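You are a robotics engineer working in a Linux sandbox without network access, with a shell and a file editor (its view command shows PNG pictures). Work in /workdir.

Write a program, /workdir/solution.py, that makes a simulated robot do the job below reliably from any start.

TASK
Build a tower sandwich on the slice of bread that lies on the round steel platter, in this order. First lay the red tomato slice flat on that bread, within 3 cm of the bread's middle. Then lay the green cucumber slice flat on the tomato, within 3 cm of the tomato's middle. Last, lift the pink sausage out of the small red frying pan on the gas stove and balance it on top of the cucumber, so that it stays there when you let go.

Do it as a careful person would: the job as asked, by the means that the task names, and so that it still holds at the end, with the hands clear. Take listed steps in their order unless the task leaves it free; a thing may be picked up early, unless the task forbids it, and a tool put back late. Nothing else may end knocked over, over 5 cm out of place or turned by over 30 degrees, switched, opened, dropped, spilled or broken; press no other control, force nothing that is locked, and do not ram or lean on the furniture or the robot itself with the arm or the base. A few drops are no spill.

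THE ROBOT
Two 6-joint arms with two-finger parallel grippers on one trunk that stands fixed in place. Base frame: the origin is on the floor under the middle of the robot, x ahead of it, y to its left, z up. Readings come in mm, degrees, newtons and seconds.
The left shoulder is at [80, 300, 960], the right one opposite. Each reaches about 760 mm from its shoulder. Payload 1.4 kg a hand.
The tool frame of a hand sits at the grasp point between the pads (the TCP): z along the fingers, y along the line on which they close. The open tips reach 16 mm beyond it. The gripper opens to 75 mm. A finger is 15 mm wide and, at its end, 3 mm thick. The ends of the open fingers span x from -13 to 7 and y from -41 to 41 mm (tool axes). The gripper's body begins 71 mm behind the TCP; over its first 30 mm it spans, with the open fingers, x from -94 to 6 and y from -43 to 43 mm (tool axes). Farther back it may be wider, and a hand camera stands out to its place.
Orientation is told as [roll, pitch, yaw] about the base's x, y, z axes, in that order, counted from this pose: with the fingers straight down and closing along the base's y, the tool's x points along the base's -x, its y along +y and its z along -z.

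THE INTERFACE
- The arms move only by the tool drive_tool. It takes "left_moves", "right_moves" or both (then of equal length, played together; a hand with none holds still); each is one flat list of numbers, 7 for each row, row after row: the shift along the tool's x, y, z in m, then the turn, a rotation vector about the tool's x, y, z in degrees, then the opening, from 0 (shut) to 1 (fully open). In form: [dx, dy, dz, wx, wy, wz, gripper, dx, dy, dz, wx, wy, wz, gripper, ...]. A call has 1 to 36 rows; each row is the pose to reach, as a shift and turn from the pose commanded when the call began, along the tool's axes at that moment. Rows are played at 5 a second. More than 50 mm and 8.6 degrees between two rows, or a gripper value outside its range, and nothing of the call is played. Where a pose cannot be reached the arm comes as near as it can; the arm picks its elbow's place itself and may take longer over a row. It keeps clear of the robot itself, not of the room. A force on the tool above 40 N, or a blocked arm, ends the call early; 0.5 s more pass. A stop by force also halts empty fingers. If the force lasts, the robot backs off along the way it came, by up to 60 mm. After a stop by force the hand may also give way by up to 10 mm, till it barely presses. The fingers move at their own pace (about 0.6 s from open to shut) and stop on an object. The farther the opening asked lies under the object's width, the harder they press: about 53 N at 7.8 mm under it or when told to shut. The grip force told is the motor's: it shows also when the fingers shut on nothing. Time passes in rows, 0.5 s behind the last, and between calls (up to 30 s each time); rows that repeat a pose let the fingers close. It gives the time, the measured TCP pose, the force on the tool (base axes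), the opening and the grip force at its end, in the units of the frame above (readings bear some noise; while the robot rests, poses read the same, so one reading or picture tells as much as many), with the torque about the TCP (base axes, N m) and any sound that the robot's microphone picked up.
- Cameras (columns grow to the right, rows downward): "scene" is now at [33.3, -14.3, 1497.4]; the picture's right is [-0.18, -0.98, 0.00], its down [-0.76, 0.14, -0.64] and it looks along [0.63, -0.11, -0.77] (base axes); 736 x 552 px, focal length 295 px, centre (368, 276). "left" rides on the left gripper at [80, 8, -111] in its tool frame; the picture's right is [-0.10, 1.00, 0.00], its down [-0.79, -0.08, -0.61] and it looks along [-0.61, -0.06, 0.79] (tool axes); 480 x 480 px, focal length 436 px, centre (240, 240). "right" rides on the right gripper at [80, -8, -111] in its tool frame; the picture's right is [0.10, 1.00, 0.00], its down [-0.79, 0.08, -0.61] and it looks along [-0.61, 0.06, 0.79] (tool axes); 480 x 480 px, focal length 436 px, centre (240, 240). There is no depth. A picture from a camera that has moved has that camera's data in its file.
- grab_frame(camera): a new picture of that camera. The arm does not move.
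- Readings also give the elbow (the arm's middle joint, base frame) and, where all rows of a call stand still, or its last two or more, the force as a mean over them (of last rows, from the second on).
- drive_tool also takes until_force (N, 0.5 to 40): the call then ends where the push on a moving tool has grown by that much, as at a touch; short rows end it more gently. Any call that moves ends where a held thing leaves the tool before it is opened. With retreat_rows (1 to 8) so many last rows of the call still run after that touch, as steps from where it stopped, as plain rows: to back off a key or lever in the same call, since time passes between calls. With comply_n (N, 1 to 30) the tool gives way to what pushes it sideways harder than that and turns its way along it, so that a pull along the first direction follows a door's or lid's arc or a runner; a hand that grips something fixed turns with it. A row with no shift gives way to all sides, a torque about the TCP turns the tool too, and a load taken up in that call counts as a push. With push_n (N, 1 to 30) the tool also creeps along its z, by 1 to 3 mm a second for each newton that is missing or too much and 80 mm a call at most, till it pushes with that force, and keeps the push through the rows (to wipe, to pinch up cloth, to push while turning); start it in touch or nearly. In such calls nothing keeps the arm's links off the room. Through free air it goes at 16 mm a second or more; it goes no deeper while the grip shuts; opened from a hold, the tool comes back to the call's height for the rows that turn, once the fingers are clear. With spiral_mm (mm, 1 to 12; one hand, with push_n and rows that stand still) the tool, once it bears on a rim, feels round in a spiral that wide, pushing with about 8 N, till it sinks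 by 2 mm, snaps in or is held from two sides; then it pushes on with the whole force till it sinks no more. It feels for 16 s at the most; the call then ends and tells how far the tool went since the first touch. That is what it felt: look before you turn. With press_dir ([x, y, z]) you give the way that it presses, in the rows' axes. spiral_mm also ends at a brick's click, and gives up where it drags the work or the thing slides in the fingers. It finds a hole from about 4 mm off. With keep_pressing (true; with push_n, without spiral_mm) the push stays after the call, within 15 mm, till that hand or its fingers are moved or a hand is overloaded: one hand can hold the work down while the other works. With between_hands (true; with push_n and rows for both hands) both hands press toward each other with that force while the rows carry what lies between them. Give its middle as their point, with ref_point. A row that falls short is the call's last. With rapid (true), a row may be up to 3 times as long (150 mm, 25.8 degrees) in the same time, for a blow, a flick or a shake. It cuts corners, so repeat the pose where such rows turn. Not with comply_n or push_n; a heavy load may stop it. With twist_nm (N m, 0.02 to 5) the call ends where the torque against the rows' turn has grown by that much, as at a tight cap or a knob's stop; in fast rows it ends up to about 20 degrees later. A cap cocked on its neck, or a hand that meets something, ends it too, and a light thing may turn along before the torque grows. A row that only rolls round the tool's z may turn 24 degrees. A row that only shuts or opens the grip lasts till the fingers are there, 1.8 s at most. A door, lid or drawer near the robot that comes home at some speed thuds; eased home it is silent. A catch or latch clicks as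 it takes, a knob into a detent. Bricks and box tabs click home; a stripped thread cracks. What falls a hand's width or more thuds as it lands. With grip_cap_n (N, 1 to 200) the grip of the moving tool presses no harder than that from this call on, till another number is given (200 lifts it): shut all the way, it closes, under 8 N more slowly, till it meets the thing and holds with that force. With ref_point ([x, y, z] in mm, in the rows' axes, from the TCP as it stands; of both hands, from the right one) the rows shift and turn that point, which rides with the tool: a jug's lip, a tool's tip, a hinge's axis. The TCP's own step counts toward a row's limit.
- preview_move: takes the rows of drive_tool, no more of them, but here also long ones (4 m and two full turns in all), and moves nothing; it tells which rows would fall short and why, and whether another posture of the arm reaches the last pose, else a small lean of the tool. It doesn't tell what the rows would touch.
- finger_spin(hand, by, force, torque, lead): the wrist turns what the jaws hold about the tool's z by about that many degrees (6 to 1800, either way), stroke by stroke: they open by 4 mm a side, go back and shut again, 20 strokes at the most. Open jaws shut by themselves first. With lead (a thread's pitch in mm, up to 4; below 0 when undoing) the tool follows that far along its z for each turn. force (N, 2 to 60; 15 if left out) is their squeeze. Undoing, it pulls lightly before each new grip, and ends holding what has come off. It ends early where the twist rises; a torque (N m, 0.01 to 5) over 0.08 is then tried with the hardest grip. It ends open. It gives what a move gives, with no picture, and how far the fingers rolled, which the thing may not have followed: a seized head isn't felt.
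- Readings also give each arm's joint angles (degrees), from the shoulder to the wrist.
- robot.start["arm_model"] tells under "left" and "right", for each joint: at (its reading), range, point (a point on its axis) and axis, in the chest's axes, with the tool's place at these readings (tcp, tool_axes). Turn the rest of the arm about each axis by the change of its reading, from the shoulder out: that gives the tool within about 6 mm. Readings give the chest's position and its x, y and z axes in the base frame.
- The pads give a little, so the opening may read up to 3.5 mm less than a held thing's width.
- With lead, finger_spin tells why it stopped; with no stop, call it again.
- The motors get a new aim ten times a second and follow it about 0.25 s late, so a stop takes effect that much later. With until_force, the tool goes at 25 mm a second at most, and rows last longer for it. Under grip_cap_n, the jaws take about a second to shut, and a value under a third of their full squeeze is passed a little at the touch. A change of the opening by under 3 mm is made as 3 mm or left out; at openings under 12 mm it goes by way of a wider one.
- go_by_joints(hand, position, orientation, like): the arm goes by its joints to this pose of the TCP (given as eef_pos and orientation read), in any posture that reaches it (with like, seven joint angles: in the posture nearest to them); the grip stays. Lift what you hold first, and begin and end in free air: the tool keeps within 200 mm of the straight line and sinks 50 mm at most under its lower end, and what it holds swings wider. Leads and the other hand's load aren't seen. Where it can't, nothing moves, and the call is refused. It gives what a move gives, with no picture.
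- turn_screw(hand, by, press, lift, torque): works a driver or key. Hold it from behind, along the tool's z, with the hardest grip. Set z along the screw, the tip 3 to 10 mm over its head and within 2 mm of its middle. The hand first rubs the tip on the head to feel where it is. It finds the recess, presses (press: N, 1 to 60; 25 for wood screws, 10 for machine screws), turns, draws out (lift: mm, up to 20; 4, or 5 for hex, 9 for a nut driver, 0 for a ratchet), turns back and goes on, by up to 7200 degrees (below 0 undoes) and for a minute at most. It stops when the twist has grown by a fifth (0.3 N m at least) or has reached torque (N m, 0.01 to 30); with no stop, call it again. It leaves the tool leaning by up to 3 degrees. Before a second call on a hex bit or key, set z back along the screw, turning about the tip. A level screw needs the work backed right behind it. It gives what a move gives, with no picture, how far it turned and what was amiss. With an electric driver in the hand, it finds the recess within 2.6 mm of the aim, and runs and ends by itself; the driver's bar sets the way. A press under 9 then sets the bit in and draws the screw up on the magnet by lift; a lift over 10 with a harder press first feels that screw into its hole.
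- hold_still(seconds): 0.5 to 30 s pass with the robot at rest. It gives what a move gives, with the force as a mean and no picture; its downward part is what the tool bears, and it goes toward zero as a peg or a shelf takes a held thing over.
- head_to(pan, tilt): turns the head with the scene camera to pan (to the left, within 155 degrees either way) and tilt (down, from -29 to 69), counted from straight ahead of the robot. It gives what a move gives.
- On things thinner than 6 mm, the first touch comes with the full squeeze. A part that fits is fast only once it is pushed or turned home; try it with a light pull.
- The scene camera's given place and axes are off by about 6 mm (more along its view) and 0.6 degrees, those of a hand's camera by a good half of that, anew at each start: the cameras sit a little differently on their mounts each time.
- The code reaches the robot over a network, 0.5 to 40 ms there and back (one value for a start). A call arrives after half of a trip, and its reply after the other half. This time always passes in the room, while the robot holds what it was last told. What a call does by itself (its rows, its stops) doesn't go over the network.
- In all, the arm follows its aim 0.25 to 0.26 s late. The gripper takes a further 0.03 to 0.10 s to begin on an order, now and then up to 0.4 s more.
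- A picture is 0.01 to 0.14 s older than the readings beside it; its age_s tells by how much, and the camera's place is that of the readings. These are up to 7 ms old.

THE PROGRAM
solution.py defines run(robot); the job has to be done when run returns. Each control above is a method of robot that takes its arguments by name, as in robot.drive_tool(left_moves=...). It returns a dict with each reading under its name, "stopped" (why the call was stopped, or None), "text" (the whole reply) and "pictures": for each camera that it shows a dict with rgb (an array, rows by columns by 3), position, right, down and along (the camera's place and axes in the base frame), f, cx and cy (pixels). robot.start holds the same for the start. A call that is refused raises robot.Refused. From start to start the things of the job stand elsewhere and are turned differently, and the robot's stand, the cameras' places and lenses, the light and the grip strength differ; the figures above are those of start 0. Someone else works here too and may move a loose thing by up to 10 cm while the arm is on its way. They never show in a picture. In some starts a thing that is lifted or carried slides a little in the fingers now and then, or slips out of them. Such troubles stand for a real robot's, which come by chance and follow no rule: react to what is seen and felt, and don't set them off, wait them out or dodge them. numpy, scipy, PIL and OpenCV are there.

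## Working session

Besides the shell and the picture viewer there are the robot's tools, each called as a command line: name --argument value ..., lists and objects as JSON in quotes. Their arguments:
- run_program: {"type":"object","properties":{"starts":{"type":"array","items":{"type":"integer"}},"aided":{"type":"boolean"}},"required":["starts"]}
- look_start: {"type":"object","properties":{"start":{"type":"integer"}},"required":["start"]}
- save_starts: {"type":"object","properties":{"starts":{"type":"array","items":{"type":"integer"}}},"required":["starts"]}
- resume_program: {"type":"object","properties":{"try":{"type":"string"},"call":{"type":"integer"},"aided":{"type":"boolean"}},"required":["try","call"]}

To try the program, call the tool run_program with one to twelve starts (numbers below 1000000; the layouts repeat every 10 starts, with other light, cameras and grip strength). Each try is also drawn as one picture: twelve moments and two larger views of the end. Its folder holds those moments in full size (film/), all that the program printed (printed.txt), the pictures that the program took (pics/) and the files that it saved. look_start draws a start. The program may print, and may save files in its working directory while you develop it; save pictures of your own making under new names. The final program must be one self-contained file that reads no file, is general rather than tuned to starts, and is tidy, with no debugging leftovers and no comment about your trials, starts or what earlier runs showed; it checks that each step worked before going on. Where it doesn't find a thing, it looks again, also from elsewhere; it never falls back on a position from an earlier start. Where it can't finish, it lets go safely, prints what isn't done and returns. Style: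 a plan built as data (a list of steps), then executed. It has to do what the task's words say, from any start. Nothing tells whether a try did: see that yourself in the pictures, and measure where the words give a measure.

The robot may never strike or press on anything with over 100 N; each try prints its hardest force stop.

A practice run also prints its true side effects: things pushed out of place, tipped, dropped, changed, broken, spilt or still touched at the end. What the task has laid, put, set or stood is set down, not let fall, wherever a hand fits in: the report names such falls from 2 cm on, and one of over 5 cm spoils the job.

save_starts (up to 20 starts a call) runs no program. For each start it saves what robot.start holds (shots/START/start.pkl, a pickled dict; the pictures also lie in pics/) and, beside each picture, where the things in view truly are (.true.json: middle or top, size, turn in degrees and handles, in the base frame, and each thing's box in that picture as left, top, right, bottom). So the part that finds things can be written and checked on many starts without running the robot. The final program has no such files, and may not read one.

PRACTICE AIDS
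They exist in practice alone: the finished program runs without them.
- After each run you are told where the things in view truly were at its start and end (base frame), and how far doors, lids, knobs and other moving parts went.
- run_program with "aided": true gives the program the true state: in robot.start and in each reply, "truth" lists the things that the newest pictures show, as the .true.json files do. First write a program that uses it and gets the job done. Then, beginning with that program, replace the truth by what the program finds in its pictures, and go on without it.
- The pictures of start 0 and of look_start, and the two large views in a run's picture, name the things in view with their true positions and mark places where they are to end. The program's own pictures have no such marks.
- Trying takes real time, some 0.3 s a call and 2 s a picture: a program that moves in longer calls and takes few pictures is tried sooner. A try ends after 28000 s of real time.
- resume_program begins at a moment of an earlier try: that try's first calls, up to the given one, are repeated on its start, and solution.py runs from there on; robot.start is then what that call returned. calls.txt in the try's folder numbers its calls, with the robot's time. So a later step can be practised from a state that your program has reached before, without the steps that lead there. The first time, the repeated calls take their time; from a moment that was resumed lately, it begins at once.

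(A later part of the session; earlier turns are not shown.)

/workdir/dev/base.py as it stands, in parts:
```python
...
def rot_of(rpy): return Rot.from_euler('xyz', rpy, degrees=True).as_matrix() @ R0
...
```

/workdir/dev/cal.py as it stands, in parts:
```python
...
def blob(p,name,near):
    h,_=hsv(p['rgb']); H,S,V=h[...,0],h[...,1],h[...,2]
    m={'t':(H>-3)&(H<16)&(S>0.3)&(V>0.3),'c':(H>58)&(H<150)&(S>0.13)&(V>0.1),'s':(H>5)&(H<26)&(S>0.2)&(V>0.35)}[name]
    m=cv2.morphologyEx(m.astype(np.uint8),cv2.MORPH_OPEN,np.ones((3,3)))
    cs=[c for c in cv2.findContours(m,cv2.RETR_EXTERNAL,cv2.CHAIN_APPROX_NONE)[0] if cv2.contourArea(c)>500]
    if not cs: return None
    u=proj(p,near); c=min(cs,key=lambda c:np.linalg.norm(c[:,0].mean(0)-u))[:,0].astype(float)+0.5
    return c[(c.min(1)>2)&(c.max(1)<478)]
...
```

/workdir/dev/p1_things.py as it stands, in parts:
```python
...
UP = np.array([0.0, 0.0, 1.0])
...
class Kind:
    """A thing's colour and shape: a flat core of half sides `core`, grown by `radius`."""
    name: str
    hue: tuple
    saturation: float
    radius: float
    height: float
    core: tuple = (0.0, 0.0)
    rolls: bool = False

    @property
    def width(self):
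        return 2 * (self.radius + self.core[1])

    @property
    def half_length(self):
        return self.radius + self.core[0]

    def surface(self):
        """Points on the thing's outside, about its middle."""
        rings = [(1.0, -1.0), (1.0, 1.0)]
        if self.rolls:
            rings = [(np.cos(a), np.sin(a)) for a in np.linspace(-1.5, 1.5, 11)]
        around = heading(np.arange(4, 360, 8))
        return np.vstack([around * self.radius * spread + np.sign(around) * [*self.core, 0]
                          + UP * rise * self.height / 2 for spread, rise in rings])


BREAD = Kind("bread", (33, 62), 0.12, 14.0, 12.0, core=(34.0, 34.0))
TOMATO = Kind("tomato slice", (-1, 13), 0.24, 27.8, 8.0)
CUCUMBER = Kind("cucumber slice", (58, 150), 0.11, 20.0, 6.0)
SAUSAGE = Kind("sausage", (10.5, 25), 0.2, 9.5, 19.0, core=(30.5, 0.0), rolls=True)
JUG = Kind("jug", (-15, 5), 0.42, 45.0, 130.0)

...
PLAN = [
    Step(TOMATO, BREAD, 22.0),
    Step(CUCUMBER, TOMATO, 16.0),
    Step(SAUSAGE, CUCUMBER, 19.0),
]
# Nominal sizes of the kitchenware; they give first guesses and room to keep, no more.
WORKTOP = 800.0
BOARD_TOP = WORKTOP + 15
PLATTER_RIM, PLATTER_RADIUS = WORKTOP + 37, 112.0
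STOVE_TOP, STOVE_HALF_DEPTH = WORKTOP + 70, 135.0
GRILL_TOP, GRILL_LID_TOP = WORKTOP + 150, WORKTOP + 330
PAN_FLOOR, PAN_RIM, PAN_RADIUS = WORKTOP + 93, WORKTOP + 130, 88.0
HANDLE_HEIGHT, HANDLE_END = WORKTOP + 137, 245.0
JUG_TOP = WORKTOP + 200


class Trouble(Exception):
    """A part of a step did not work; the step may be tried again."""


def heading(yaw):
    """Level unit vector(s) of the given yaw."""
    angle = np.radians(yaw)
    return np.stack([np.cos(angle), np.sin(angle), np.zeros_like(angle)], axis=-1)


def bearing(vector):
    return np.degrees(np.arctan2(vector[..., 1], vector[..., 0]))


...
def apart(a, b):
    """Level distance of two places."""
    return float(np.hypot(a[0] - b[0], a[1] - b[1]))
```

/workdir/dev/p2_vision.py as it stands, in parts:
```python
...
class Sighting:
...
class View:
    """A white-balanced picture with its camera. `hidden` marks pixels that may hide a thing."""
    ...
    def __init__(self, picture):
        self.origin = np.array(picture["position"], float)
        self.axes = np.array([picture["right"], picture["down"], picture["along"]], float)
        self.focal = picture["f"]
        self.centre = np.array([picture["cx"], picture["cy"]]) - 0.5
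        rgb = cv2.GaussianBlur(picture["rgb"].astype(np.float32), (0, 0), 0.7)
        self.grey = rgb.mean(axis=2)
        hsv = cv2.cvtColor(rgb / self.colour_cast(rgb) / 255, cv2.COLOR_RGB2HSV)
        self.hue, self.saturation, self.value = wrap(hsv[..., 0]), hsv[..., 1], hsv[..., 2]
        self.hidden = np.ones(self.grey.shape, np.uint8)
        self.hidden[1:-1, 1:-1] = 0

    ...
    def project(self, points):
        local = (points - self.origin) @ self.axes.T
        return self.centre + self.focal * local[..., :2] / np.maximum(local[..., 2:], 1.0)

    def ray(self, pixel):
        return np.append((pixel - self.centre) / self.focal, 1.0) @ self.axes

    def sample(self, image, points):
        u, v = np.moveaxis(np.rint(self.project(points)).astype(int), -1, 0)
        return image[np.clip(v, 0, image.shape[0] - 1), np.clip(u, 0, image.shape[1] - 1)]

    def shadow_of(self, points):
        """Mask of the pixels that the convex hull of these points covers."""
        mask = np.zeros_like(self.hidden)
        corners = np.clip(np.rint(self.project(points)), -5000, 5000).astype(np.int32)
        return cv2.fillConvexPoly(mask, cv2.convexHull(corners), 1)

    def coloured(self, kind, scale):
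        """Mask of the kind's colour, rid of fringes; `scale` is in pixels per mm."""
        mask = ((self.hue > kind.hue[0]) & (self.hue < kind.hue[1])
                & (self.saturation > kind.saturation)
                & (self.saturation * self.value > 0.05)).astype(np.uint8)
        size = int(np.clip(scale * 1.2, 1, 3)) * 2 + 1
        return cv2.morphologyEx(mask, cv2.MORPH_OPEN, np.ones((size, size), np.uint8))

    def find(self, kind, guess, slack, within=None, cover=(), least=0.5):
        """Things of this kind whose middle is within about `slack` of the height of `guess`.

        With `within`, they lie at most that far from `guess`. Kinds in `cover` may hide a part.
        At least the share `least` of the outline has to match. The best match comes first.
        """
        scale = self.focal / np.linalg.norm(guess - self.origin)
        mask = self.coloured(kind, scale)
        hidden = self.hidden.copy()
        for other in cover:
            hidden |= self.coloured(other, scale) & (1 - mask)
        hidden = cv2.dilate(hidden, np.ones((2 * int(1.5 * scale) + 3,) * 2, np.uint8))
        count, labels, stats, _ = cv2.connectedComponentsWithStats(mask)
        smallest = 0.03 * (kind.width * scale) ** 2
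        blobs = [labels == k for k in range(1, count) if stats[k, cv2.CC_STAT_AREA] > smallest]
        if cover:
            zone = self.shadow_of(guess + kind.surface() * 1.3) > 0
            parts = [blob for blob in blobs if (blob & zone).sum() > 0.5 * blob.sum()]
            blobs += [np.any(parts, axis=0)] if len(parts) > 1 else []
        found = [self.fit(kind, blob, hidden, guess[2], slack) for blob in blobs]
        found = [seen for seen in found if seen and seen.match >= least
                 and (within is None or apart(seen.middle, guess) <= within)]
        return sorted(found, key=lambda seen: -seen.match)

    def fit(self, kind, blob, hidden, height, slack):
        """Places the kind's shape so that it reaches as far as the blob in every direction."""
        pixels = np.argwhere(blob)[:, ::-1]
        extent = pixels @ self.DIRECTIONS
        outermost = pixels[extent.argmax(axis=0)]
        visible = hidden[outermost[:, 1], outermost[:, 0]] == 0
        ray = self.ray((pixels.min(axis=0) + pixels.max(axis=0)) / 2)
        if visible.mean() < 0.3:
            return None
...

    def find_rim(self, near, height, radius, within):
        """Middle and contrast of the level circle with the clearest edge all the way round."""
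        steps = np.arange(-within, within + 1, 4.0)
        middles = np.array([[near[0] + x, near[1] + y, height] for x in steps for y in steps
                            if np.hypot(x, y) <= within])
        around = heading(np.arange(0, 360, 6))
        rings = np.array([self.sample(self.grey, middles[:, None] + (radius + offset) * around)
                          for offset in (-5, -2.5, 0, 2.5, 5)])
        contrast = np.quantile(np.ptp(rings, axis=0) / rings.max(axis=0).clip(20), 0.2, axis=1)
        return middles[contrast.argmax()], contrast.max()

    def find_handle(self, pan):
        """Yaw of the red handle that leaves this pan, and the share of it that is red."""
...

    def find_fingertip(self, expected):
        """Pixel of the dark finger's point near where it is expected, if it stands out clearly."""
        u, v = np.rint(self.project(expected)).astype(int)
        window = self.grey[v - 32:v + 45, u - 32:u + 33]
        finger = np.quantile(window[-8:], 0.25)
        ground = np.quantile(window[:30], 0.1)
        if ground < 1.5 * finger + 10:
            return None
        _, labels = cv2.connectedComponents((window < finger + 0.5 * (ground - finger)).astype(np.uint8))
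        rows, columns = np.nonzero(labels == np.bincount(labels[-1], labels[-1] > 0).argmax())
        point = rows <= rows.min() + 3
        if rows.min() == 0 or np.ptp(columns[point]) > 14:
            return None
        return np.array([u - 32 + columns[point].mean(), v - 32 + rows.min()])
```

View /workdir/view/a.png

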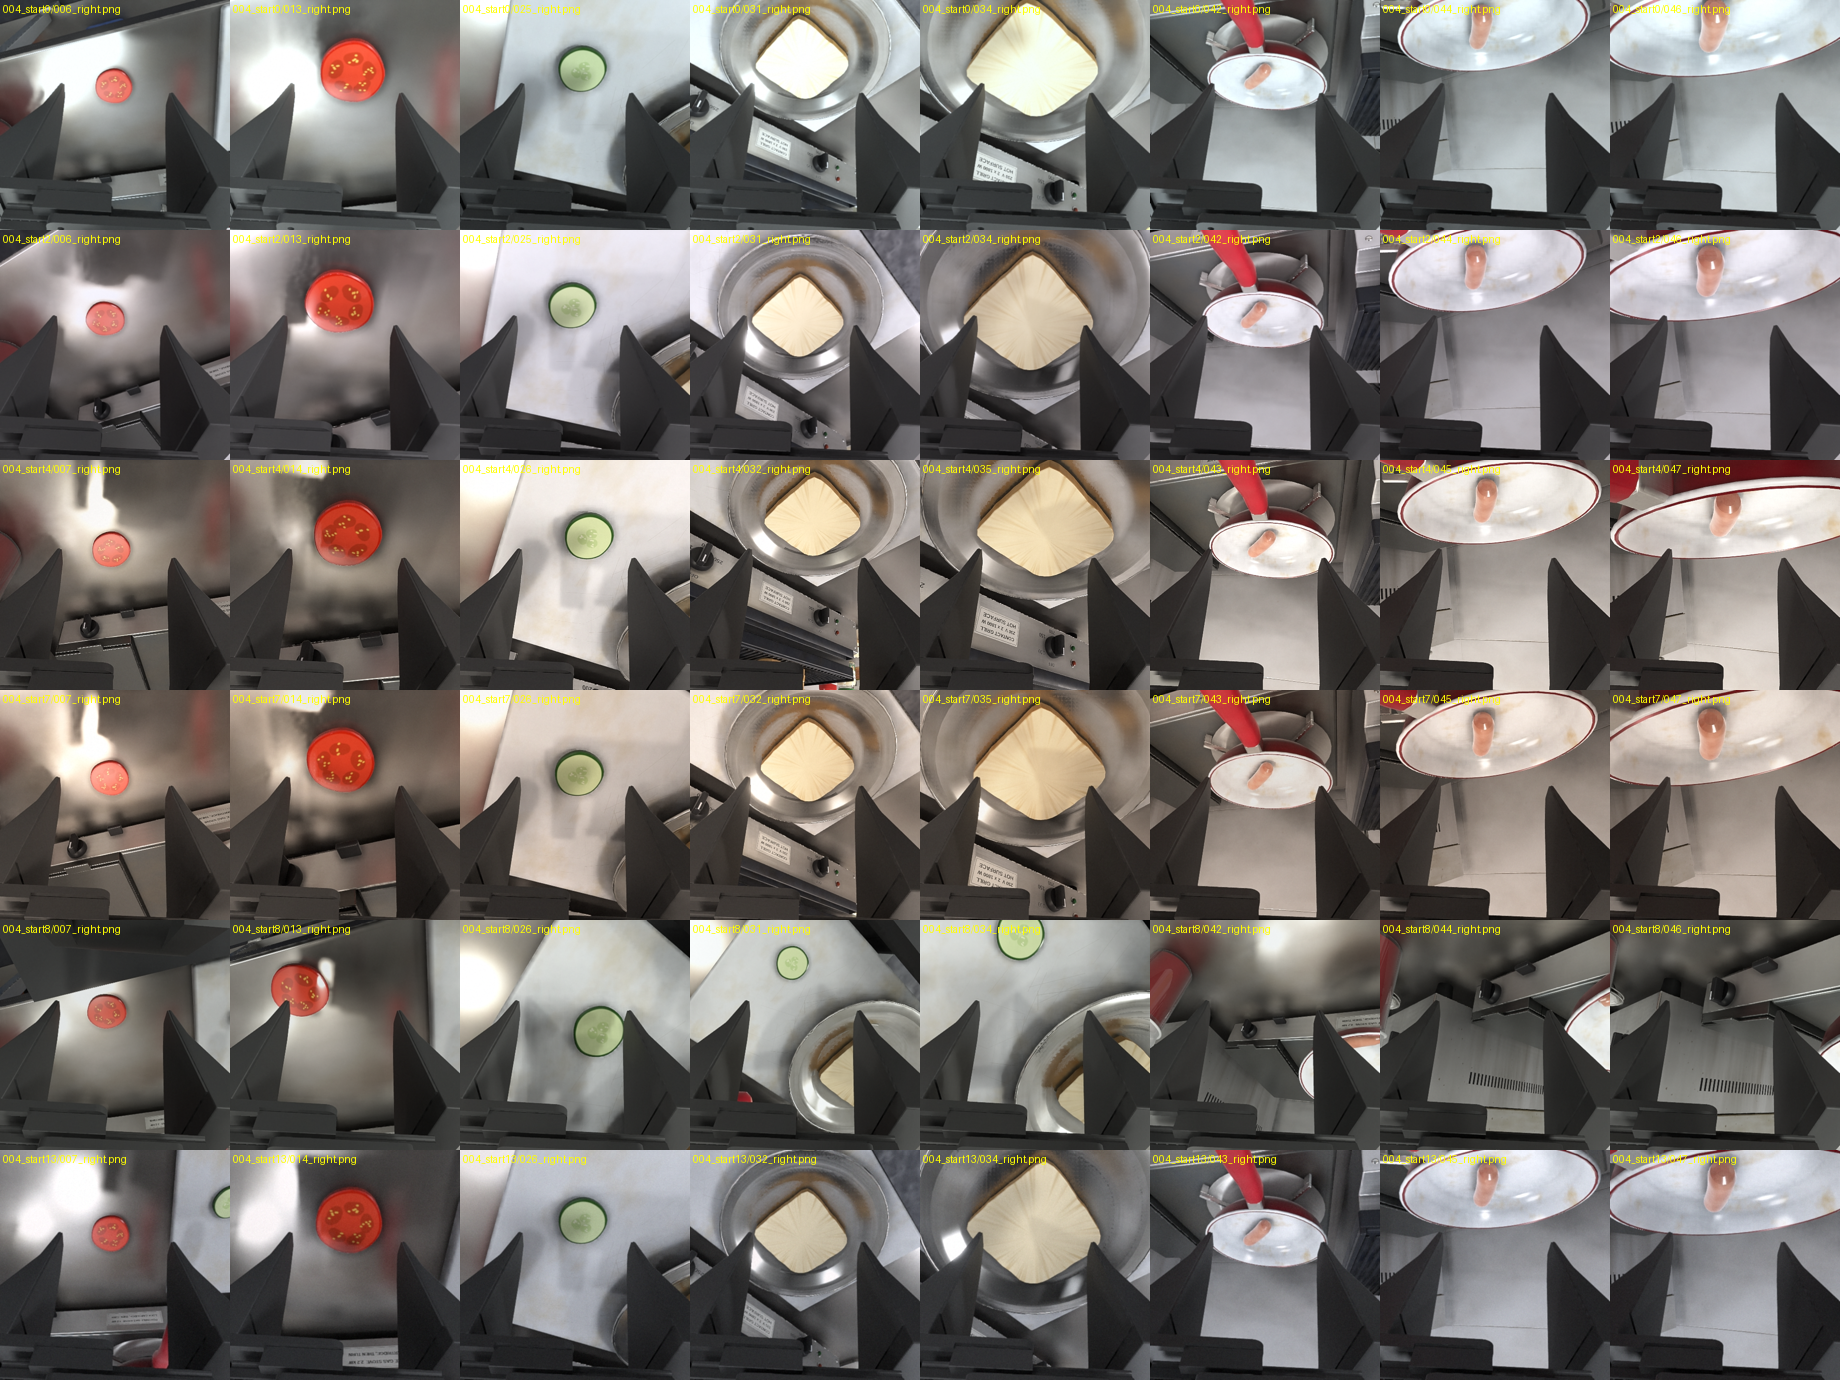

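```bash
cd /workdir/dev; cat > m2.py <<'E'
import pickle,glob
exec(open('p1_things.py').read()+open('p2_vision.py').read())
from base import rot_of
np.set_printoptions(suppress=True,precision=1,linewidth=200)
def cal(v,p,R):
    A=np.eye(3)*0.003;b=np.zeros(3)
    for s in (-1,1):
        tip=p+R@[7,40*s,16]; px=v.find_fingertip(tip)
        if px is None: return None
        d=v.ray(px); d/=np.linalg.norm(d); P=np.eye(3)-np.outer(d,d); A+=P; b+=P@(tip-v.origin)
    return R.T@np.linalg.solve(A,b)
al=[]
for s in range(20):
    st=pickle.load(open(f'../shots/{s}/start.pkl','rb')); c=cal(View(st['pictures']['right']),np.array(st['right_eef_pos']),rot_of(st['right_orientation']))
    print(s,c,end=' | ')
    if c is not None: al.append(c)
print('\nmean',np.mean(al,0),np.std(al,0))
for s in (0,2,4,7,8,13):
    L=pickle.load(open(f'../runs/004_start{s}/log.pkl','rb')); o=[]
    for r in L[1:]:
        if 'right_eef_pos' in r: last=r
        if 'right' in r.get('pictures',{}): o.append(cal(View(r['pictures']['right']),np.array(last['right_eef_pos']),rot_of(last['right_orientation'])))
    g=np.array([c for c in o if c is not None]); print(s,''.join('-' if c is None else 'x' for c in o),np.median(g,0),g.std(0),np.ptp(g,axis=0))
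    r=[r for r in L[1:] if 'scene' in r.get('pictures',{})][0]; v=View(r['pictures']['scene'])
    T={t['name']:np.array(t['centre']) for t in r['truth']}; C=T['slice of cucumber']
    for nm,X in(('jug',C+[25,-450,45]),('refl',C+[-25,-400,-17]),('handle',C+[90,-85,122]),('tom',T['slice of tomato']+[-8,8,4])):
        print('  ',nm,[round(float(v.sample(a,X)),2) for a in (v.hue,v.saturation,v.value)],end='')
    print()
    if s==0:
        for px in ((503,222),(490,222),(366,250),(358,250)):
            d=v.ray(np.array(px,float)); print(px,v.origin+d*(810-v.origin[2])/d[2])
st=pickle.load(open(f'../shots/0/start.pkl','rb')); print(st['arm_model']['right']['range'], st['arm_model']['right']['point'])
print([(t['name'],t['size']) for t in r['truth']])
E
python3 m2.py
```

```text
0 None | 1 [-9.6 -4.1 11.7] | 2 [ 4.   2.7 -2.4] | 3 [-0.6  2.3  0.9] | 4 [-7.8 -3.9 13.1] | 5 None | 6 None | 7 [ 2.9 -0.2  0.7] | 8 [ 0.3  1.8 -3.2] | 9 [-2.  -1.1  0.1] | 10 None | 11 [-11.7  -3.   14.3] | 12 None | 13 [-0.  -1.3 -1.6] | 14 None | 15 [-8.6 -5.6  7.8] | 16 None | 17 None | 18 [0.6 2.6 1. ] | 19 [-3.2  2.   6.1] | 
mean [-3.  -0.7  4. ] [5.  2.8 6. ]
0 xxxx-xxxx-xx----x [ 3.1 -2.  -5.3] [4.4 2.6 7.1] [11.  10.6 18.9]
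   jug [0.04, 0.55, 0.54]   refl [8.45, 0.26, 0.42]   handle [-3.96, 0.59, 0.94]   tom [-22.87, 0.03, 1.02]
(503, 222) [ 614.7 -702.2  810. ]
(490, 222) [ 628.4 -659.8  810. ]
(366, 250) [ 634.9 -215.2  810. ]
(358, 250) [ 642.7 -191.2  810. ]
2 xxx---x-x-------x [ 4.1  2.7 -2.3] [5.  1.8 6.8] [13.8  5.1 18.6]
   jug [-146.44, 0.0, 0.24]   refl [9.28, 0.24, 0.34]   handle [-2.78, 0.55, 0.61]   tom [9.26, 0.7, 0.9]
4 xxxx-xxxx-x-x--xx [ 2.7 -1.1  2.7] [4.6 2.1 5.2] [13.2  5.9 14.6]
   jug [0.33, 0.53, 0.36]   refl [9.79, 0.28, 0.3]   handle [4.97, 0.08, 0.91]   tom [8.66, 0.64, 0.76]
7 xx-xxxxxx-xx---xx [ 2.7 -0.   0.8] [3.2 1.8 4.3] [ 9.3  5.4 12.5]
   jug [-0.82, 0.48, 0.43]   refl [9.37, 0.25, 0.37]   handle [-3.2, 0.57, 0.75]   tom [7.66, 0.53, 0.94]
8 ---x----x-------- [ 0.9  1.9 -3.7] [1.  0.3 0.1] [1.9 0.6 0.1]
   jug [-0.93, 0.54, 0.4]   refl [9.91, 0.21, 0.35]   handle [-3.54, 0.66, 0.6]   tom [5.84, 0.66, 0.77]
13 x--x--xxx---x---- [ 0.1 -1.5 -1.3] [4.6 2.8 6.8] [11.   9.3 16.5]
   jug [-147.4, 0.03, 0.2]   refl [9.63, 0.22, 0.31]   handle [15.07, 0.1, 0.99]   tom [9.7, 0.39, 0.84]
[[-148.0, 173.0], [-88.0, 118.0], [0.0, 0.0], [2.0, 175.0], [-88.0, 88.0], [2.0, 178.0], [-118.0, 118.0]] [[60.0, -300.0, -40.9], [78.3, -291.8, 0.0], [78.3, -291.8, 0.0], [95.4, -284.2, 263.3], [324.1, -182.4, 294.1], [360.3, -166.3, 220.1], [324.2, -182.2, 184.8]]Traceback (most recent call last):
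  File "/workdir/dev/m2.py", line 33, in <module>
    print([(t['name'],t['size']) for t in r['truth']])
                      ~^^^^^^^^
KeyError: 'size'
```

```bash
cd /workdir/dev; python3 - <<'E'
s=open('p1_things.py').read()
s=s.replace('''    rolls: bool = False

''','''    rolls: bool = False
    pale: bool = False

''')
s=s.replace('''BREAD = Kind("bread", (33, 62), 0.12, 14.0, 12.0, core=(34.0, 34.0))
TOMATO = Kind("tomato slice", (-1, 13), 0.24, 27.8, 8.0)''','''BREAD = Kind("bread", (36, 66), 0.08, 16.0, 2.0, core=(31.0, 31.0), pale=True)
TOMATO = Kind("tomato slice", (0, 13), 0.27, 27.8, 8.0)''')
s=s.replace('JUG = Kind("jug", (-15, 5), 0.42, 45.0, 130.0)','JUG = Kind("jug", (-15, 5), 0.42, 37.0, 110.0)')
a=s.index('WORKTOP = 800.0'); b=s.index('class Trouble')
s=s[:a]+'''WORKTOP = 800.0
BOARD_TOP, BREAD_TOP = WORKTOP + 14, WORKTOP + 30
PLATTER_RIM, PLATTER_RADIUS = WORKTOP + 37, 112.0
STOVE_TOP, GRILL_TOP, BACK_ROW_TOP = WORKTOP + 70, WORKTOP + 150, WORKTOP + 330
PAN_FLOOR, PAN_RIM, PAN_RADIUS = WORKTOP + 93, WORKTOP + 130, 88.0
HANDLE_HEIGHT, HANDLE_END = WORKTOP + 137, 245.0
JUG_TOP, JUG_RADIUS = WORKTOP + 200, 60.0

GRIP_FORCE = 5.0
MOST_TRIES = 12


'''+s[b:]
s+='''def grid(*axes):
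    """Every combination of the given values, as one flat array for each axis."""
    return [values.ravel() for values in np.meshgrid(*axes)]


'''
open('p1_things.py','w').write(s)

s=open('p2_vision.py').read()
s=s[:s.index('    def find_fingertip')].rstrip()+'\n\n\n'
s=s.replace('''        self.grey = rgb.mean(axis=2)
''','''        self.grey = rgb.mean(axis=2)
        self.washed_out = rgb.min(axis=2) > 232
''')
a=s.index('    def coloured'); b=s.index('    def find_rim')
s=s[:a]+'''    def coloured(self, kind, scale):
        """Mask of the kind's colour, rid of fringes; `scale` is in pixels per mm."""
        mask = ((self.hue > kind.hue[0]) & (self.hue < kind.hue[1]) & ~self.washed_out
                & (self.saturation * np.minimum(2 * self.value, 1) > kind.saturation))
        fringe = np.clip(1.2 * scale, 1, 3)
        if kind.pale:
            mask = (mask & (self.value > 0.45)) | (self.grey > 225)
            fringe = 6 * scale
        brush = cv2.getStructuringElement(cv2.MORPH_ELLIPSE, (2 * int(fringe) + 1,) * 2)
        return cv2.morphologyEx(mask.astype(np.uint8), cv2.MORPH_OPEN, brush)

    def find(self, kind, guess, slack, within, cover=(), least=0.5):
        """Things of this kind at most `within` from `guess`, the best match first.

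        `slack` tells how sure the guess is, sideways and in height. Kinds in `cover` may hide
        a part of the thing. At least the share `least` of its outline has to match.
        """
        scale = self.focal / np.linalg.norm(guess - self.origin)
        mask = self.coloured(kind, scale)
        hidden = self.hidden.copy()
        for other in cover:
            hidden |= self.coloured(other, scale) & (1 - mask)
        hidden = cv2.dilate(hidden, np.ones((2 * int(1.5 * scale) + 3,) * 2, np.uint8))
        count, labels, stats, _ = cv2.connectedComponentsWithStats(mask)
        sizes = stats[:, cv2.CC_STAT_AREA] / (kind.width * kind.half_length * scale ** 2)
        blobs = [labels == k for k in range(1, count) if 0.04 < sizes[k] < 12]
        zone = self.shadow_of(guess + kind.surface() * 1.5) > 0
        parts = [blob for blob in blobs if (blob & zone).sum() > 0.5 * blob.sum()]
        if len(parts) > 1:
            blobs.append(np.any(parts, axis=0))
        found = [self.fit(kind, blob, hidden, guess, slack) for blob in blobs]
        found = [seen for seen in found
                 if seen and seen.match >= least and apart(seen.middle, guess) <= within]
        return sorted(found, key=lambda seen: -seen.match)

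    def fit(self, kind, blob, hidden, guess, slack):
        """Places the kind's shape so that it reaches as far as the blob in every direction."""
        pixels = np.argwhere(blob)[:, ::-1]
        extent = pixels @ self.DIRECTIONS
        outermost = pixels[extent.argmax(axis=0)]
        visible = hidden[outermost[:, 1], outermost[:, 0]] == 0
        if visible.mean() < 0.3:
            return None
        reach = extent.max(axis=0)[visible] + 0.3
        size = np.ptp(extent, axis=0).max()
        noise = 0.45 + 0.008 * size
        surface = kind.surface()
        slack = np.array(slack)[[0, 0, 1]]

        def shape(place):
            return place[:3] + Rotation.from_rotvec(UP * np.radians(place[3])).apply(surface)

        def misfit(place):
            outline = (self.project(shape(place)) @ self.DIRECTIONS[:, visible]).max(axis=0)
            return (outline - reach) / noise

        def residuals(place):
            gaps = misfit(place)
            return np.append(np.sign(gaps) * np.sqrt(np.log1p(gaps ** 2)), 3 * (place[:3] - guess) / slack)

        ray = self.ray((pixels.min(axis=0) + pixels.max(axis=0)) / 2)
        depths = [2 * kind.half_length * self.focal / size, (guess - self.origin) @ self.axes[2]]
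        if ray[2] * (guess[2] - self.origin[2]) > 0:
            depths.append((guess[2] - self.origin[2]) / ray[2])
        yaws = np.arange(0, 180, 15) if kind.core[0] else [0]
        starts = [np.append(self.origin + depth * ray, yaw) for depth in depths for yaw in yaws]
        start = min(starts, key=lambda place: np.sum(residuals(place) ** 2))
        place = least_squares(residuals, start, max_nfev=40).x
        open_to_view = self.shadow_of(shape(place)) > hidden
        if not open_to_view.any() or (blob | self.washed_out)[open_to_view].mean() < 0.35:
            return None
        return Sighting(kind, place[:3], place[3], np.sum(np.abs(misfit(place)) < 2.2) / len(visible))

'''+s[b:]
open('p2_vision.py','w').write(s)
E
cat > p3_arm.py <<'E'
# ---------------------------------------------------------------- the arms

FINGERS_DOWN = np.diag([-1.0, 1.0, -1.0])
FULL_OPENING = 75.0
HAND_CAMERA = np.array([80.0, -8.0, -111.0])


def make_poses(places, yaw, tilt, lean):
    angles = np.stack(np.broadcast_arrays(yaw, tilt, lean), axis=-1)
    return np.concatenate(np.broadcast_arrays(places, angles), axis=-1).astype(float)


def tool_axes(poses):
    """The tool's axes, as columns, at the given pose(s)."""
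    angles = poses[..., [3, 5, 4]] * [1, 1, -1]
    return Rotation.from_euler("ZXY", angles, degrees=True).as_matrix() @ FINGERS_DOWN


def on_hand(poses, points):
    """Where these tool-frame points are at the given pose(s)."""
    return poses[..., None, :3] + points @ np.swapaxes(tool_axes(poses), -1, -2)


def shifted(poses, shift):
    return np.concatenate([poses[..., :3] + shift, poses[..., 3:]], axis=-1)


def raised(poses, rise, back=0.0):
    """Poses lifted in the plane of the pads; a tilted hand draws back by the share `back`."""
    yaw, tilt, lean = np.moveaxis(poses[..., 3:, None], -2, 0)
    way = (UP + np.tan(np.radians(lean)) * heading(yaw[..., 0] - 90)
           - back * np.sin(np.radians(tilt)) * heading(yaw[..., 0]))
    return shifted(poses, rise * way)


def finger_corners(opening, side):
    """Tool-frame corners of one finger: its tip's two first, then those of its root."""
    inner = opening / 2
    return np.array([[7, inner + 2, 16], [-8, inner + 2, 16], [6, inner + 27, -60], [-90, inner + 27, -60],
                     [6, inner, -60], [-90, inner, -60]]) * [1, side, 1]


def hand_shape(opening):
    """Balls (x, y, z, radius in the tool frame) that outline the right hand and its camera."""
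    edges = [((0, -4, -140, 8), (87, -9, -120, 8)), ((-44, 0, -125, 35), (-44, 0, -195, 45))]
    for side in (-1, 1):
        front, rear, front_root, rear_root = np.c_[finger_corners(opening, side)[:4], np.zeros(4)]
        edges += [(front, front_root), (rear, rear_root), (front_root, rear_root),
                  (front_root, (6, 43 * side, -100, 0)), (rear_root, (-94, 43 * side, -100, 0)),
                  ((6, 43 * side, -95, 6), (6, 0, -95, 6))]
    return np.vstack([np.linspace(a, b, 7) for a, b in edges] + [(87, -9, -120, 19)])


class Linkage:
    """The arm's joints, to tell which poses it reaches."""
    JOINTS = [0, 1, 3, 4, 5, 6]
    ELBOW = 2

    def __init__(self, start, side):
        model = start["arm_model"][side]
        chest, axes = np.array(start["chest position"]), np.array(start["chest axes"])
        self.rest, self.limits, pivots, hinges = (np.array(model[key])[self.JOINTS]
                                                  for key in ("at", "range", "point", "axis"))
        self.pivots = chest + pivots @ axes
        self.hinges = hinges @ axes / np.linalg.norm(hinges, axis=1, keepdims=True)
        self.tcp = chest + np.array(model["tcp"]) @ axes
        self.tool = Rotation.from_matrix((np.array(model["tool_axes"]) @ axes).T).as_matrix()
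        self.base = self.pivots[0] * [1, 1, 0]

    def forward(self, angles):
        """The TCP, the tool's axes and the Jacobian for each row of joint angles."""
        turn, shift = np.tile(np.eye(3), (len(angles), 1, 1)), np.zeros((len(angles), 3))
        pivots, hinges = [], []
        for pivot, hinge, change in zip(self.pivots, self.hinges, np.radians(angles - self.rest).T):
            pivots.append(turn @ pivot + shift)
            hinges.append(turn @ hinge)
            turn = turn @ Rotation.from_rotvec(change[:, None] * hinge).as_matrix()
            shift = pivots[-1] - turn @ pivot
        tcp = turn @ self.tcp + shift
        jacobian = np.concatenate([np.cross(hinges, tcp - np.array(pivots)), 200 * np.array(hinges)], axis=2)
        return tcp, turn @ self.tool, jacobian.transpose(1, 2, 0)

    def reaches(self, poses, spare):
        """Which poses are reached with `spare` degrees left in each joint and a bent elbow."""
        low, high = self.limits[:, 0] + spare, self.limits[:, 1] - spare
        low[self.ELBOW] = 22 + 3 * spare
        angles = np.tile(self.rest, (len(poses), 1))
        angles[:, 0] += self.hinges[0, 2] * (bearing(poses[:, :3] - self.base) - bearing(self.tcp - self.base))
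        wanted = tool_axes(poses)
        for _ in range(16):
            tcp, tool, jacobian = self.forward(angles)
            twist = Rotation.from_matrix(wanted @ tool.transpose(0, 2, 1)).as_rotvec()
            error = np.c_[poses[:, :3] - tcp, 200 * twist]
            transposed = jacobian.transpose(0, 2, 1)
            step = np.linalg.solve(transposed @ jacobian + 100 * np.eye(6), transposed @ error[..., None])[..., 0]
            step /= np.maximum(1, 2.5 * np.abs(step).max(axis=1, keepdims=True))
            angles = np.clip(angles + np.degrees(step), low, high)
        return np.linalg.norm(error, axis=1) < 1


class Arm:
    """Drives one arm. `aim` is the pose last commanded, `pose` the one last measured."""

    def __init__(self, robot, side):
        self.robot, self.side = robot, side
        self.linkage = Linkage(robot.start, side)
        self.base = self.linkage.base
        self.read(robot.start)
        self.aim, self.opening = self.pose, FULL_OPENING

    def read(self, reply):
        turn = Rotation.from_euler("xyz", reply[f"{self.side}_orientation"], degrees=True)
        yaw, lean, pitch = turn.as_euler("ZXY", degrees=True)
        self.pose = np.array([*reply[f"{self.side}_eef_pos"], yaw, -pitch, lean])
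        self.width = reply[f"{self.side}_width"]

    def azimuth(self, places):
        return bearing(places[..., :3] - self.base)

    def drive(self, *path, stride=30.0, rest=0, **options):
        """Moves the aim through these poses, and rests there for `rest` rows."""
        poses = [self.aim]
        for pose in path:
            change = np.abs(pose - poses[-1])
            rows = max(np.linalg.norm(change[:3]) / stride, change[3:].sum() / 8, 1)
            poses += list(np.linspace(poses[-1], pose, int(np.ceil(rows)) + 1)[1:])
        poses = np.array(poses[1:] + poses[-1:] * rest)
        for batch in np.array_split(poses, int(np.ceil(len(poses) / 36))):
            axes = tool_axes(self.aim)
            rows = np.c_[(batch[:, :3] - self.aim[:3]) @ axes / 1000,
                         Rotation.from_matrix(axes.T @ tool_axes(batch)).as_rotvec(degrees=True),
                         np.full(len(batch), self.opening / FULL_OPENING)]
            reply = self.robot.drive_tool(**{f"{self.side}_moves": rows.ravel().tolist()}, **options)
            self.read(reply)
            self.aim = batch[-1]
            if reply["stopped"] or "out of reach" in reply["text"]:
                self.aim = self.pose
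                raise Trouble(f"the {self.side} arm stopped short ({reply['stopped'] or 'out of reach'})")

    def set_opening(self, opening, rest=2):
        self.opening = float(np.clip(opening, 0, FULL_OPENING))
        self.drive(self.aim, rest=rest, grip_cap_n=GRIP_FORCE)

    def settle(self, pose):
        """Corrects the aim until the soft arm really is at this pose."""
        for _ in range(4):
            error = pose - self.pose
            if np.hypot(*error[:2]) < 1.5 and abs(error[2]) < 4:
                return
            self.drive(self.aim + error * [1, 1, 0.5, 0.5, 0.5, 0.5])

    def touch_down(self, pose, step=3.0, leeway=22.0):
        """Lowers the hand toward this pose until it no longer follows, then takes the push off."""
        heights, aims = [self.pose[2]], [self.aim]
        while self.pose[2] > pose[2] - leeway:
            drift = raised(pose, self.pose[2] - pose[2]) - self.pose
            self.drive(raised(self.aim + drift * [0.6, 0.6, 0, 0, 0, 0], -step))
            heights.append(self.pose[2])
            aims.append(self.aim)
            under_way = heights[0] - heights[-1] > step or len(heights) > 8
            if under_way and len(heights) > 2 and heights[-3] - heights[-1] < 0.45 * step:
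                self.drive(raised(aims[-3], step))
                return
        raise Trouble("the hand met nothing where it should have touched down")

    def swing(self, azimuth, height=1020.0, tilt=0.0):
        """Turns the arm, drawn in and high above the worktop, to this azimuth."""
        azimuths = np.linspace(self.azimuth(self.aim), azimuth, 10)
        path = make_poses(self.base + 235 * heading(azimuths) + UP * height, azimuths, tilt, 0.0)
        self.drive(*path[1:], rest=1)


E
cat > p4_kitchen.py <<'E'
# ---------------------------------------------------------------- the room to move in

@dataclass
class Obstacle:
    """All that lies within `radius` of a level line, or of a ring round it, between two heights."""
    start: np.ndarray
    end: np.ndarray
    top: float
    radius: float = 0.0
    ring: float = 0.0
    bottom: float = 0.0

    def distance(self, points):
        line, offset = (self.end - self.start)[:2], points[..., :2] - self.start[:2]
        along = np.clip(offset @ line / max(line @ line, 1), 0, 1)
        beside = np.abs(np.linalg.norm(offset - along[..., None] * line, axis=-1) - self.ring) - self.radius
        above = np.maximum(points[..., 2] - self.top, self.bottom - points[..., 2])
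        return np.hypot(beside.clip(0), above.clip(0)) + np.maximum(beside, above).clip(max=0)


class Kitchen:
    """What has been seen where, and how much room it leaves the arm."""

    def __init__(self, base):
        self.base = base
        self.things = {}
        self.misses = []
        self.platter = self.pan = self.stove = None
        self.handle_yaw = 180.0

    def in_pan(self, place):
        return self.pan is not None and apart(place, self.pan) < PAN_RADIUS

    def on_platter(self, place):
        return self.platter is not None and apart(place, self.platter) < PLATTER_RADIUS

    def candidates(self, view, kind, foot, height_slack, **options):
        """Sightings on the worktop before the arm; those that came to nothing before come last."""
        guess = self.base + [380, 0, foot + kind.height / 2]
        found = view.find(kind, guess, (np.inf, height_slack), 480, **options)
        return sorted((seen for seen in found if seen.middle[0] > self.base[0] + 90), key=lambda seen: -seen.match
                      + 0.25 * sum(kind is missed.kind and apart(seen.middle, missed.middle) < 25
                                   for missed in self.misses))

    def recognise(self, view, kind, height_slack):
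        """Finds a thing anywhere in the view, and notes the platter or pan that it lies on."""
        if kind is BREAD:
            slices = [(seen, *view.find_rim(seen.middle, PLATTER_RIM, PLATTER_RADIUS, 40))
                      for seen in self.candidates(view, kind, BREAD_TOP - kind.height, height_slack)]
            seen, platter, contrast = max(slices, key=lambda entry: entry[2], default=(None, None, 0))
            if contrast < 0.1:
                return None
            self.platter = platter
            return seen
        if kind is SAUSAGE:
            for seen in self.candidates(view, kind, PAN_FLOOR, height_slack):
                pan, contrast = view.find_rim(seen.middle, PAN_RIM, PAN_RADIUS, 64)
                handle_yaw, redness = view.find_handle(pan)
                if contrast > 0.1 and redness > 0.6:
                    self.pan, self.handle_yaw = pan, handle_yaw
                    self.stove = pan if self.stove is None else self.stove
                    return seen
            if self.pan is None:
                return None
        found = self.candidates(view, kind, BOARD_TOP - 7, height_slack, cover=lying_on(kind),
                                least=0.35 if kind is JUG else 0.6)
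        return found[0] if found else None

    def obstacles(self, ignoring):
        """The arm's own foot, the kitchenware, and the food but for the kinds in `ignoring`."""
        base, platter, pan = self.base, self.platter, self.pan
        found = [Obstacle(base, base, 1010, 70), Obstacle(base + [0, -60, 0], base + [0, 60, 0], 865, 112)]
        if platter is not None:
            found.append(Obstacle(platter, platter, PLATTER_RIM, ring=PLATTER_RADIUS))
        if pan is not None:
            handle = pan + np.outer([PAN_RADIUS, HANDLE_END], heading(self.handle_yaw))
            found += [Obstacle(pan, pan, PAN_RIM, 2, ring=PAN_RADIUS),
                      Obstacle(*handle, HANDLE_HEIGHT + 14, 13, bottom=HANDLE_HEIGHT - 25)]
            for start, end, top in (((-138, 150), (-138, -330), STOVE_TOP), ((-123, 154), (-123, 700), GRILL_TOP),
                                    ((-123, 154), (200, 154), GRILL_TOP), ((-50, 165), (-50, 700), BACK_ROW_TOP),
                                    ((-123, -330), (-123, -800), BACK_ROW_TOP)):
                found.append(Obstacle(self.stove[:2] + start, self.stove[:2] + end, top))
            found.append(Obstacle(self.stove + [20, 0, 0], self.stove + [20, -200, 0], STOVE_TOP, 145))
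        for kind, seen in self.things.items():
            if kind is JUG:
                found.append(Obstacle(seen.middle, seen.middle, JUG_TOP, JUG_RADIUS))
            elif kind not in ignoring:
                half = kind.core[0] * heading(seen.yaw)
                found.append(Obstacle(seen.middle - half, seen.middle + half, seen.top, kind.width / 2))
        return found

    def clearance(self, poses, balls, ignoring=(), floor=WORKTOP):
        """The least room round these tool-frame balls at each pose."""
        points = on_hand(poses, balls[:, :3])
        gaps = [obstacle.distance(points) for obstacle in self.obstacles(ignoring)] + [points[..., 2] - floor]
        return (np.min(gaps, axis=0) - balls[:, 3]).min(axis=-1)

    def in_sight(self, cameras, seen):
        """Whether no kitchenware stands between each camera and the ends of the thing."""
        ends = seen.middle + np.outer([-1, 1], seen.kind.half_length * heading(seen.yaw))
        lines = np.linspace(ends, cameras[:, None], 30)[2:]
        return np.min([obstacle.distance(lines) for obstacle in self.obstacles(FOOD)], axis=(0, 1, 3)) > 5


E
python3 - <<'E'
s=open('/workdir/dev/p1_things.py').read()
s=s.replace('''JUG = Kind("jug", (-15, 5), 0.42, 37.0, 110.0)
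''','''JUG = Kind("jug", (-15, 5), 0.42, 37.0, 110.0)
FOOD = (BREAD, TOMATO, CUCUMBER, SAUSAGE)
''')
s=s.replace('''def heading(yaw)''','''def lying_on(kind):
    """The kinds that the plan lays over this one."""
    return [step.thing for index, step in enumerate(PLAN) if kind in [earlier.base for earlier in PLAN[:index + 1]]]


def heading(yaw)''')
open('/workdir/dev/p1_things.py','w').write(s)
E
cat > t_scene.py <<'E'
import pickle,json,glob,sys,time
exec(''.join(open(f).read() for f in ('p1_things.py','p2_vision.py','p3_arm.py','p4_kitchen.py')))
np.set_printoptions(suppress=True,precision=0,linewidth=220)
NM={TOMATO:'slice of tomato',CUCUMBER:'slice of cucumber',SAUSAGE:'sausage',BREAD:'slice of bread',JUG:'drink jug'}
def test(tag,p,T):
    t0=time.time(); v=View(p); out=[]; K=Kitchen(np.array([60.,-300,0]))
    for kind,nm in NM.items():
        a=K.recognise(v,kind,3); X=T.get(nm)
        if kind is JUG: X=T['slice of bread']+[-16,-653,31]
        out.append(nm.split()[-1][:3]+('-' if a is None and X is not None else '' if a is None else f"{'' if X is not None else '!'}{(a.middle-(X if X is not None else 0))[:2]}{a.match:.1f}"))
    print(tag,' '.join(out),f'{time.time()-t0:.1f}s')
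def tr(things): return {t['name']:np.array(t['centre']) for t in things if not('bread' in t['name'] and (t['centre'][2]>900 or t['centre'][1]>150))}
if __name__=='__main__':
  for s in range(20):
    st=pickle.load(open(f'../shots/{s}/start.pkl','rb')); test(s,st['pictures']['scene'],tr(json.load(open(f'../shots/{s}/pics/000_scene.true.json'))['things']))
  for f in sorted(glob.glob('../runs/004*/log.pkl')):
    r=[r for r in pickle.load(open(f,'rb'))[1:] if 'scene' in r.get('pictures',{})][0]; test(f[12:-8],r['pictures']['scene'],tr(r['truth']))
E
python3 t_scene.py
```

```text
0 tom- cuc- sau bre- jug- 0.8s
1 tom[ 6. -2.]0.9 cuc[14. -1.]1.0 sau[21. -3.]1.0 bre- jug- 0.5s
2 tom[-10.  16.]0.9 cuc[-2. 13.]1.0 sau- bre- jug- 0.6s
3 tom[-17.  13.]0.8 cuc[-11.   4.]1.0 sau- bre- jug- 0.4s
4 tom[-2.  8.]1.0 cuc- sau bre- jug- 0.6s
5 tom[10.  8.]1.0 cuc[16.  2.]1.0 sau[15.  3.]1.0 bre- jug- 0.7s
6 tom[ -0. -12.]1.0 cuc[  6. -14.]1.0 sau bre- jug- 0.6s
7 tom[-9.  1.]1.0 cuc[ 2. -4.]1.0 sau- bre- jug- 0.6s
8 tom[ 6. -6.]0.9 cuc[12. -9.]1.0 sau bre- jug- 0.6s
9 tom[  -7. -251.]0.8 cuc[-5.  0.]1.0 sau- bre[-19.   2.]0.5 jug- 0.6s
10 tom- cuc- sau bre[  8. -22.]0.6 jug- 0.5s
11 tom- cuc[ -4. -10.]1.0 sau- bre- jug- 0.5s
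12 tom[-1. -4.]1.0 cuc[ 5. -6.]1.0 sau[10. -8.]0.8 bre- jug- 0.6s
13 tom[-1. 12.]0.7 cuc[6. 4.]1.0 sau- bre[-7.  7.]0.5 jug- 0.5s
14 tom[-3.  2.]1.0 cuc[ 6. -2.]1.0 sau[ 6. -2.]1.0 bre- jug- 0.6s
15 tom[ 0. -6.]0.7 cuc[ 7. -5.]1.0 sau- bre[-3. -6.]0.6 jug- 0.5s
16 tom[-10.   0.]1.0 cuc[-3. -3.]1.0 sau[-6.  0.]0.9 bre[ -6. -22.]0.5 jug- 0.6s
17 tom[-11.  -7.]0.9 cuc[-3. -6.]1.0 sau- bre- jug- 0.6s
18 tom[-2. 11.]1.0 cuc[4. 5.]1.0 sau- bre- jug- 1.0s
19 tom[-6. -8.]0.7 cuc[  1. -11.]0.9 sau- bre- jug- 0.5s
start0 tom- cuc- sau- bre- jug[ 1. -4.]0.4 1.1s
start13 tom[2. 9.]0.9 cuc[8. 3.]1.0 sau[5. 4.]1.0 bre- jug- 0.4s
start2 tom[-8. 18.]1.0 cuc[-3. 14.]1.0 sau[-1. 15.]1.0 bre- jug- 0.7s
start4 tom[-1.  6.]1.0 cuc[6. 1.]1.0 sau[4. 1.]1.0 bre- jug- 0.5s
start7 tom[-9.  1.]1.0 cuc[ 2. -3.]1.0 sau[-2. -5.]0.9 bre- jug- 0.5s
start8 tom[ 5. -9.]0.9 cuc[ 11. -11.]1.0 sau- bre- jug- 0.6s
```

```bash
cd /workdir/dev; cat > m3.py <<'E'
from t_scene import *
from PIL import Image
tiles=[]
for s in (0,2,4,7,8,13):
    L=pickle.load(open(f'../runs/004_start{s}/log.pkl','rb'))
    r=[r for r in L[1:] if 'scene' in r.get('pictures',{})][0]; T=tr(r['truth'])
    H=[r for r in L[1:] if 'right' in r.get('pictures',{})]
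    col=[]
    for p in (r['pictures']['scene'],H[10]['pictures']['right']):
        v=View(p); X=T['slice of bread']+[0,0,6]; g=np.arange(-80,80,.75)
        P=X+np.stack([*np.meshgrid(-g,-g,indexing='ij'),0*np.add.outer(g,g)],-1)
        sc=v.focal/np.linalg.norm(X-v.origin); m=v.sample(v.coloured(BREAD,sc),P); im=v.sample(p['rgb'],P).copy()
        im[cv2.morphologyEx(m,cv2.MORPH_GRADIENT,np.ones((2,2)))>0]=[0,0,255]; col.append(im)
        n,l,st,_=cv2.connectedComponentsWithStats(m); k=l[107,107]; print(s,np.round(np.array(cv2.minAreaRect(np.argwhere(l==k))[1])*.75,1),round(st[k,4]*.75**2),end=' ')
    tiles.append(np.vstack(col))
    v=View(r['pictures']['scene']); K=Kitchen(np.array([60.,-300,0]))
    for a in K.candidates(v,SAUSAGE,PAN_FLOOR,3,least=.2):
        c,k=v.find_rim(a.middle,PAN_RIM,PAN_RADIUS,64); print('sau',a.middle,round(a.match,2),round(k,2),v.find_handle(c)[1].round(2),end=' ')
    print()
Image.fromarray(np.hstack(tiles)).save('../view/a.png')
E
python3 m3.py
```

```text
0 [116. 114.] 11170 0 [106. 104.] 10296 sau [ 767. -349.  902.] 1.0 0.05 0.93 sau [ 295. -432.  902.] 0.47 0.03 0.86 
2 [112. 113.] 11503 2 [110. 110.] 11251 sau [ 637. -333.  902.] 1.0 0.17 1.0 
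4 [111. 112.] 11228 4 [117. 116.] 12565 sau [ 742. -297.  902.] 1.0 0.19 1.0 
7 [112. 112.] 11546 7 [112. 114.] 11717 sau [ 686. -303.  902.] 0.86 0.19 1.0 
8 [111. 112.] 11377 8 [160. 160.] 21750 sau [ 603. -312.  902.] 1.0 0.1 1.0 
13 [110. 110.] 11170 13 [110. 108.] 11114 sau [ 643. -344.  902.] 1.0 0.2 1.0 
```

View /workdir/view/a.png

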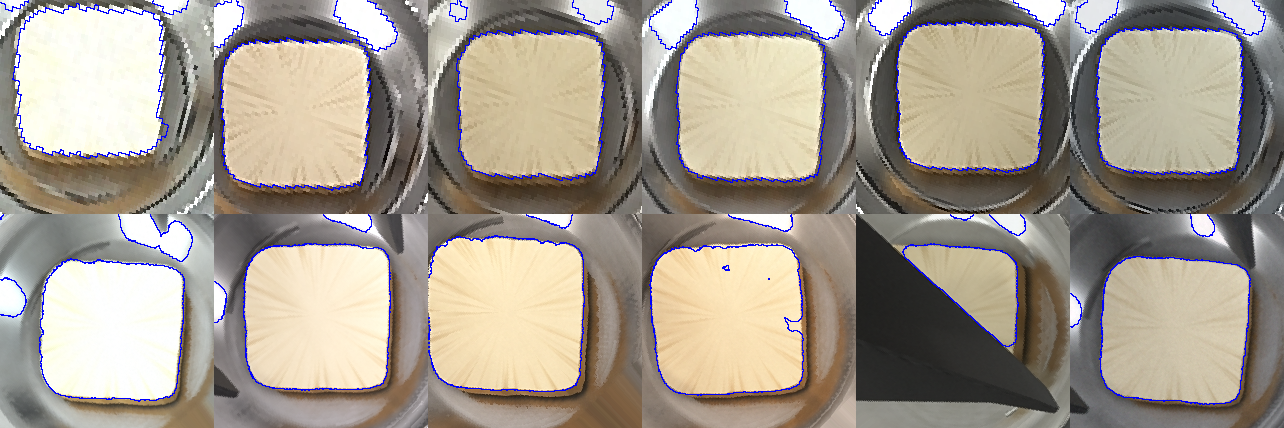

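```bash
cd /workdir/dev; sed -i 's/BREAD = Kind("bread", (36, 66), 0.08, 16.0, 2.0, core=(31.0, 31.0), pale=True)/BREAD = Kind("bread", (31, 66), 0.08, 24.0, 2.0, core=(31.0, 31.0), pale=True)/' p1_things.py; cat > m4.py <<'E'
from t_scene import *
from PIL import Image
tiles=[]
for s in (0,2,4,7,8,13):
    L=pickle.load(open(f'../runs/004_start{s}/log.pkl','rb'))
    r=[r for r in L[1:] if 'scene' in r.get('pictures',{})][0]; T=tr(r['truth']); p=r['pictures']['scene']
    v=View(p); K=Kitchen(np.array([60.,-300,0]))
    a=K.candidates(v,SAUSAGE,PAN_FLOOR,3,least=.2)[0]
    c,k=v.find_rim(a.middle,PAN_RIM,PAN_RADIUS,64); print(s,(c-a.middle),round(k,2),[round(v.find_rim(a.middle,PAN_RIM,R,64)[1],2) for R in (84,86,88,90,92,94)])
    u,w=np.rint(v.project(a.middle)).astype(int); im=cv2.resize(p['rgb'][w-45:w+45,u-50:u+50],None,fx=3,fy=3,interpolation=cv2.INTER_NEAREST)
    for q in v.project(c+PAN_RADIUS*heading(np.arange(0,360,15))): cv2.circle(im,(int((q[0]-u+50.5)*3),int((q[1]-w+45.5)*3)),1,(0,255,0),-1)
    tiles.append(im)
Image.fromarray(np.hstack(tiles)).save('../view/a.png')
E
python3 m4.py
```

```text
0 [-8. 20. 28.] 0.05 [np.float32(0.03), np.float32(0.03), np.float32(0.05), np.float32(0.08), np.float32(0.17), np.float32(0.26)]
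2 [-12.  20.  28.] 0.17 [np.float32(0.05), np.float32(0.14), np.float32(0.17), np.float32(0.31), np.float32(0.36), np.float32(0.46)]
4 [-12.  20.  28.] 0.19 [np.float32(0.05), np.float32(0.11), np.float32(0.19), np.float32(0.28), np.float32(0.37), np.float32(0.52)]
7 [-12.  20.  28.] 0.19 [np.float32(0.05), np.float32(0.11), np.float32(0.19), np.float32(0.31), np.float32(0.44), np.float32(0.51)]
8 [-8. 20. 28.] 0.1 [np.float32(0.06), np.float32(0.07), np.float32(0.1), np.float32(0.17), np.float32(0.27), np.float32(0.37)]
13 [-12.  20.  28.] 0.2 [np.float32(0.06), np.float32(0.14), np.float32(0.2), np.float32(0.29), np.float32(0.4), np.float32(0.51)]
```

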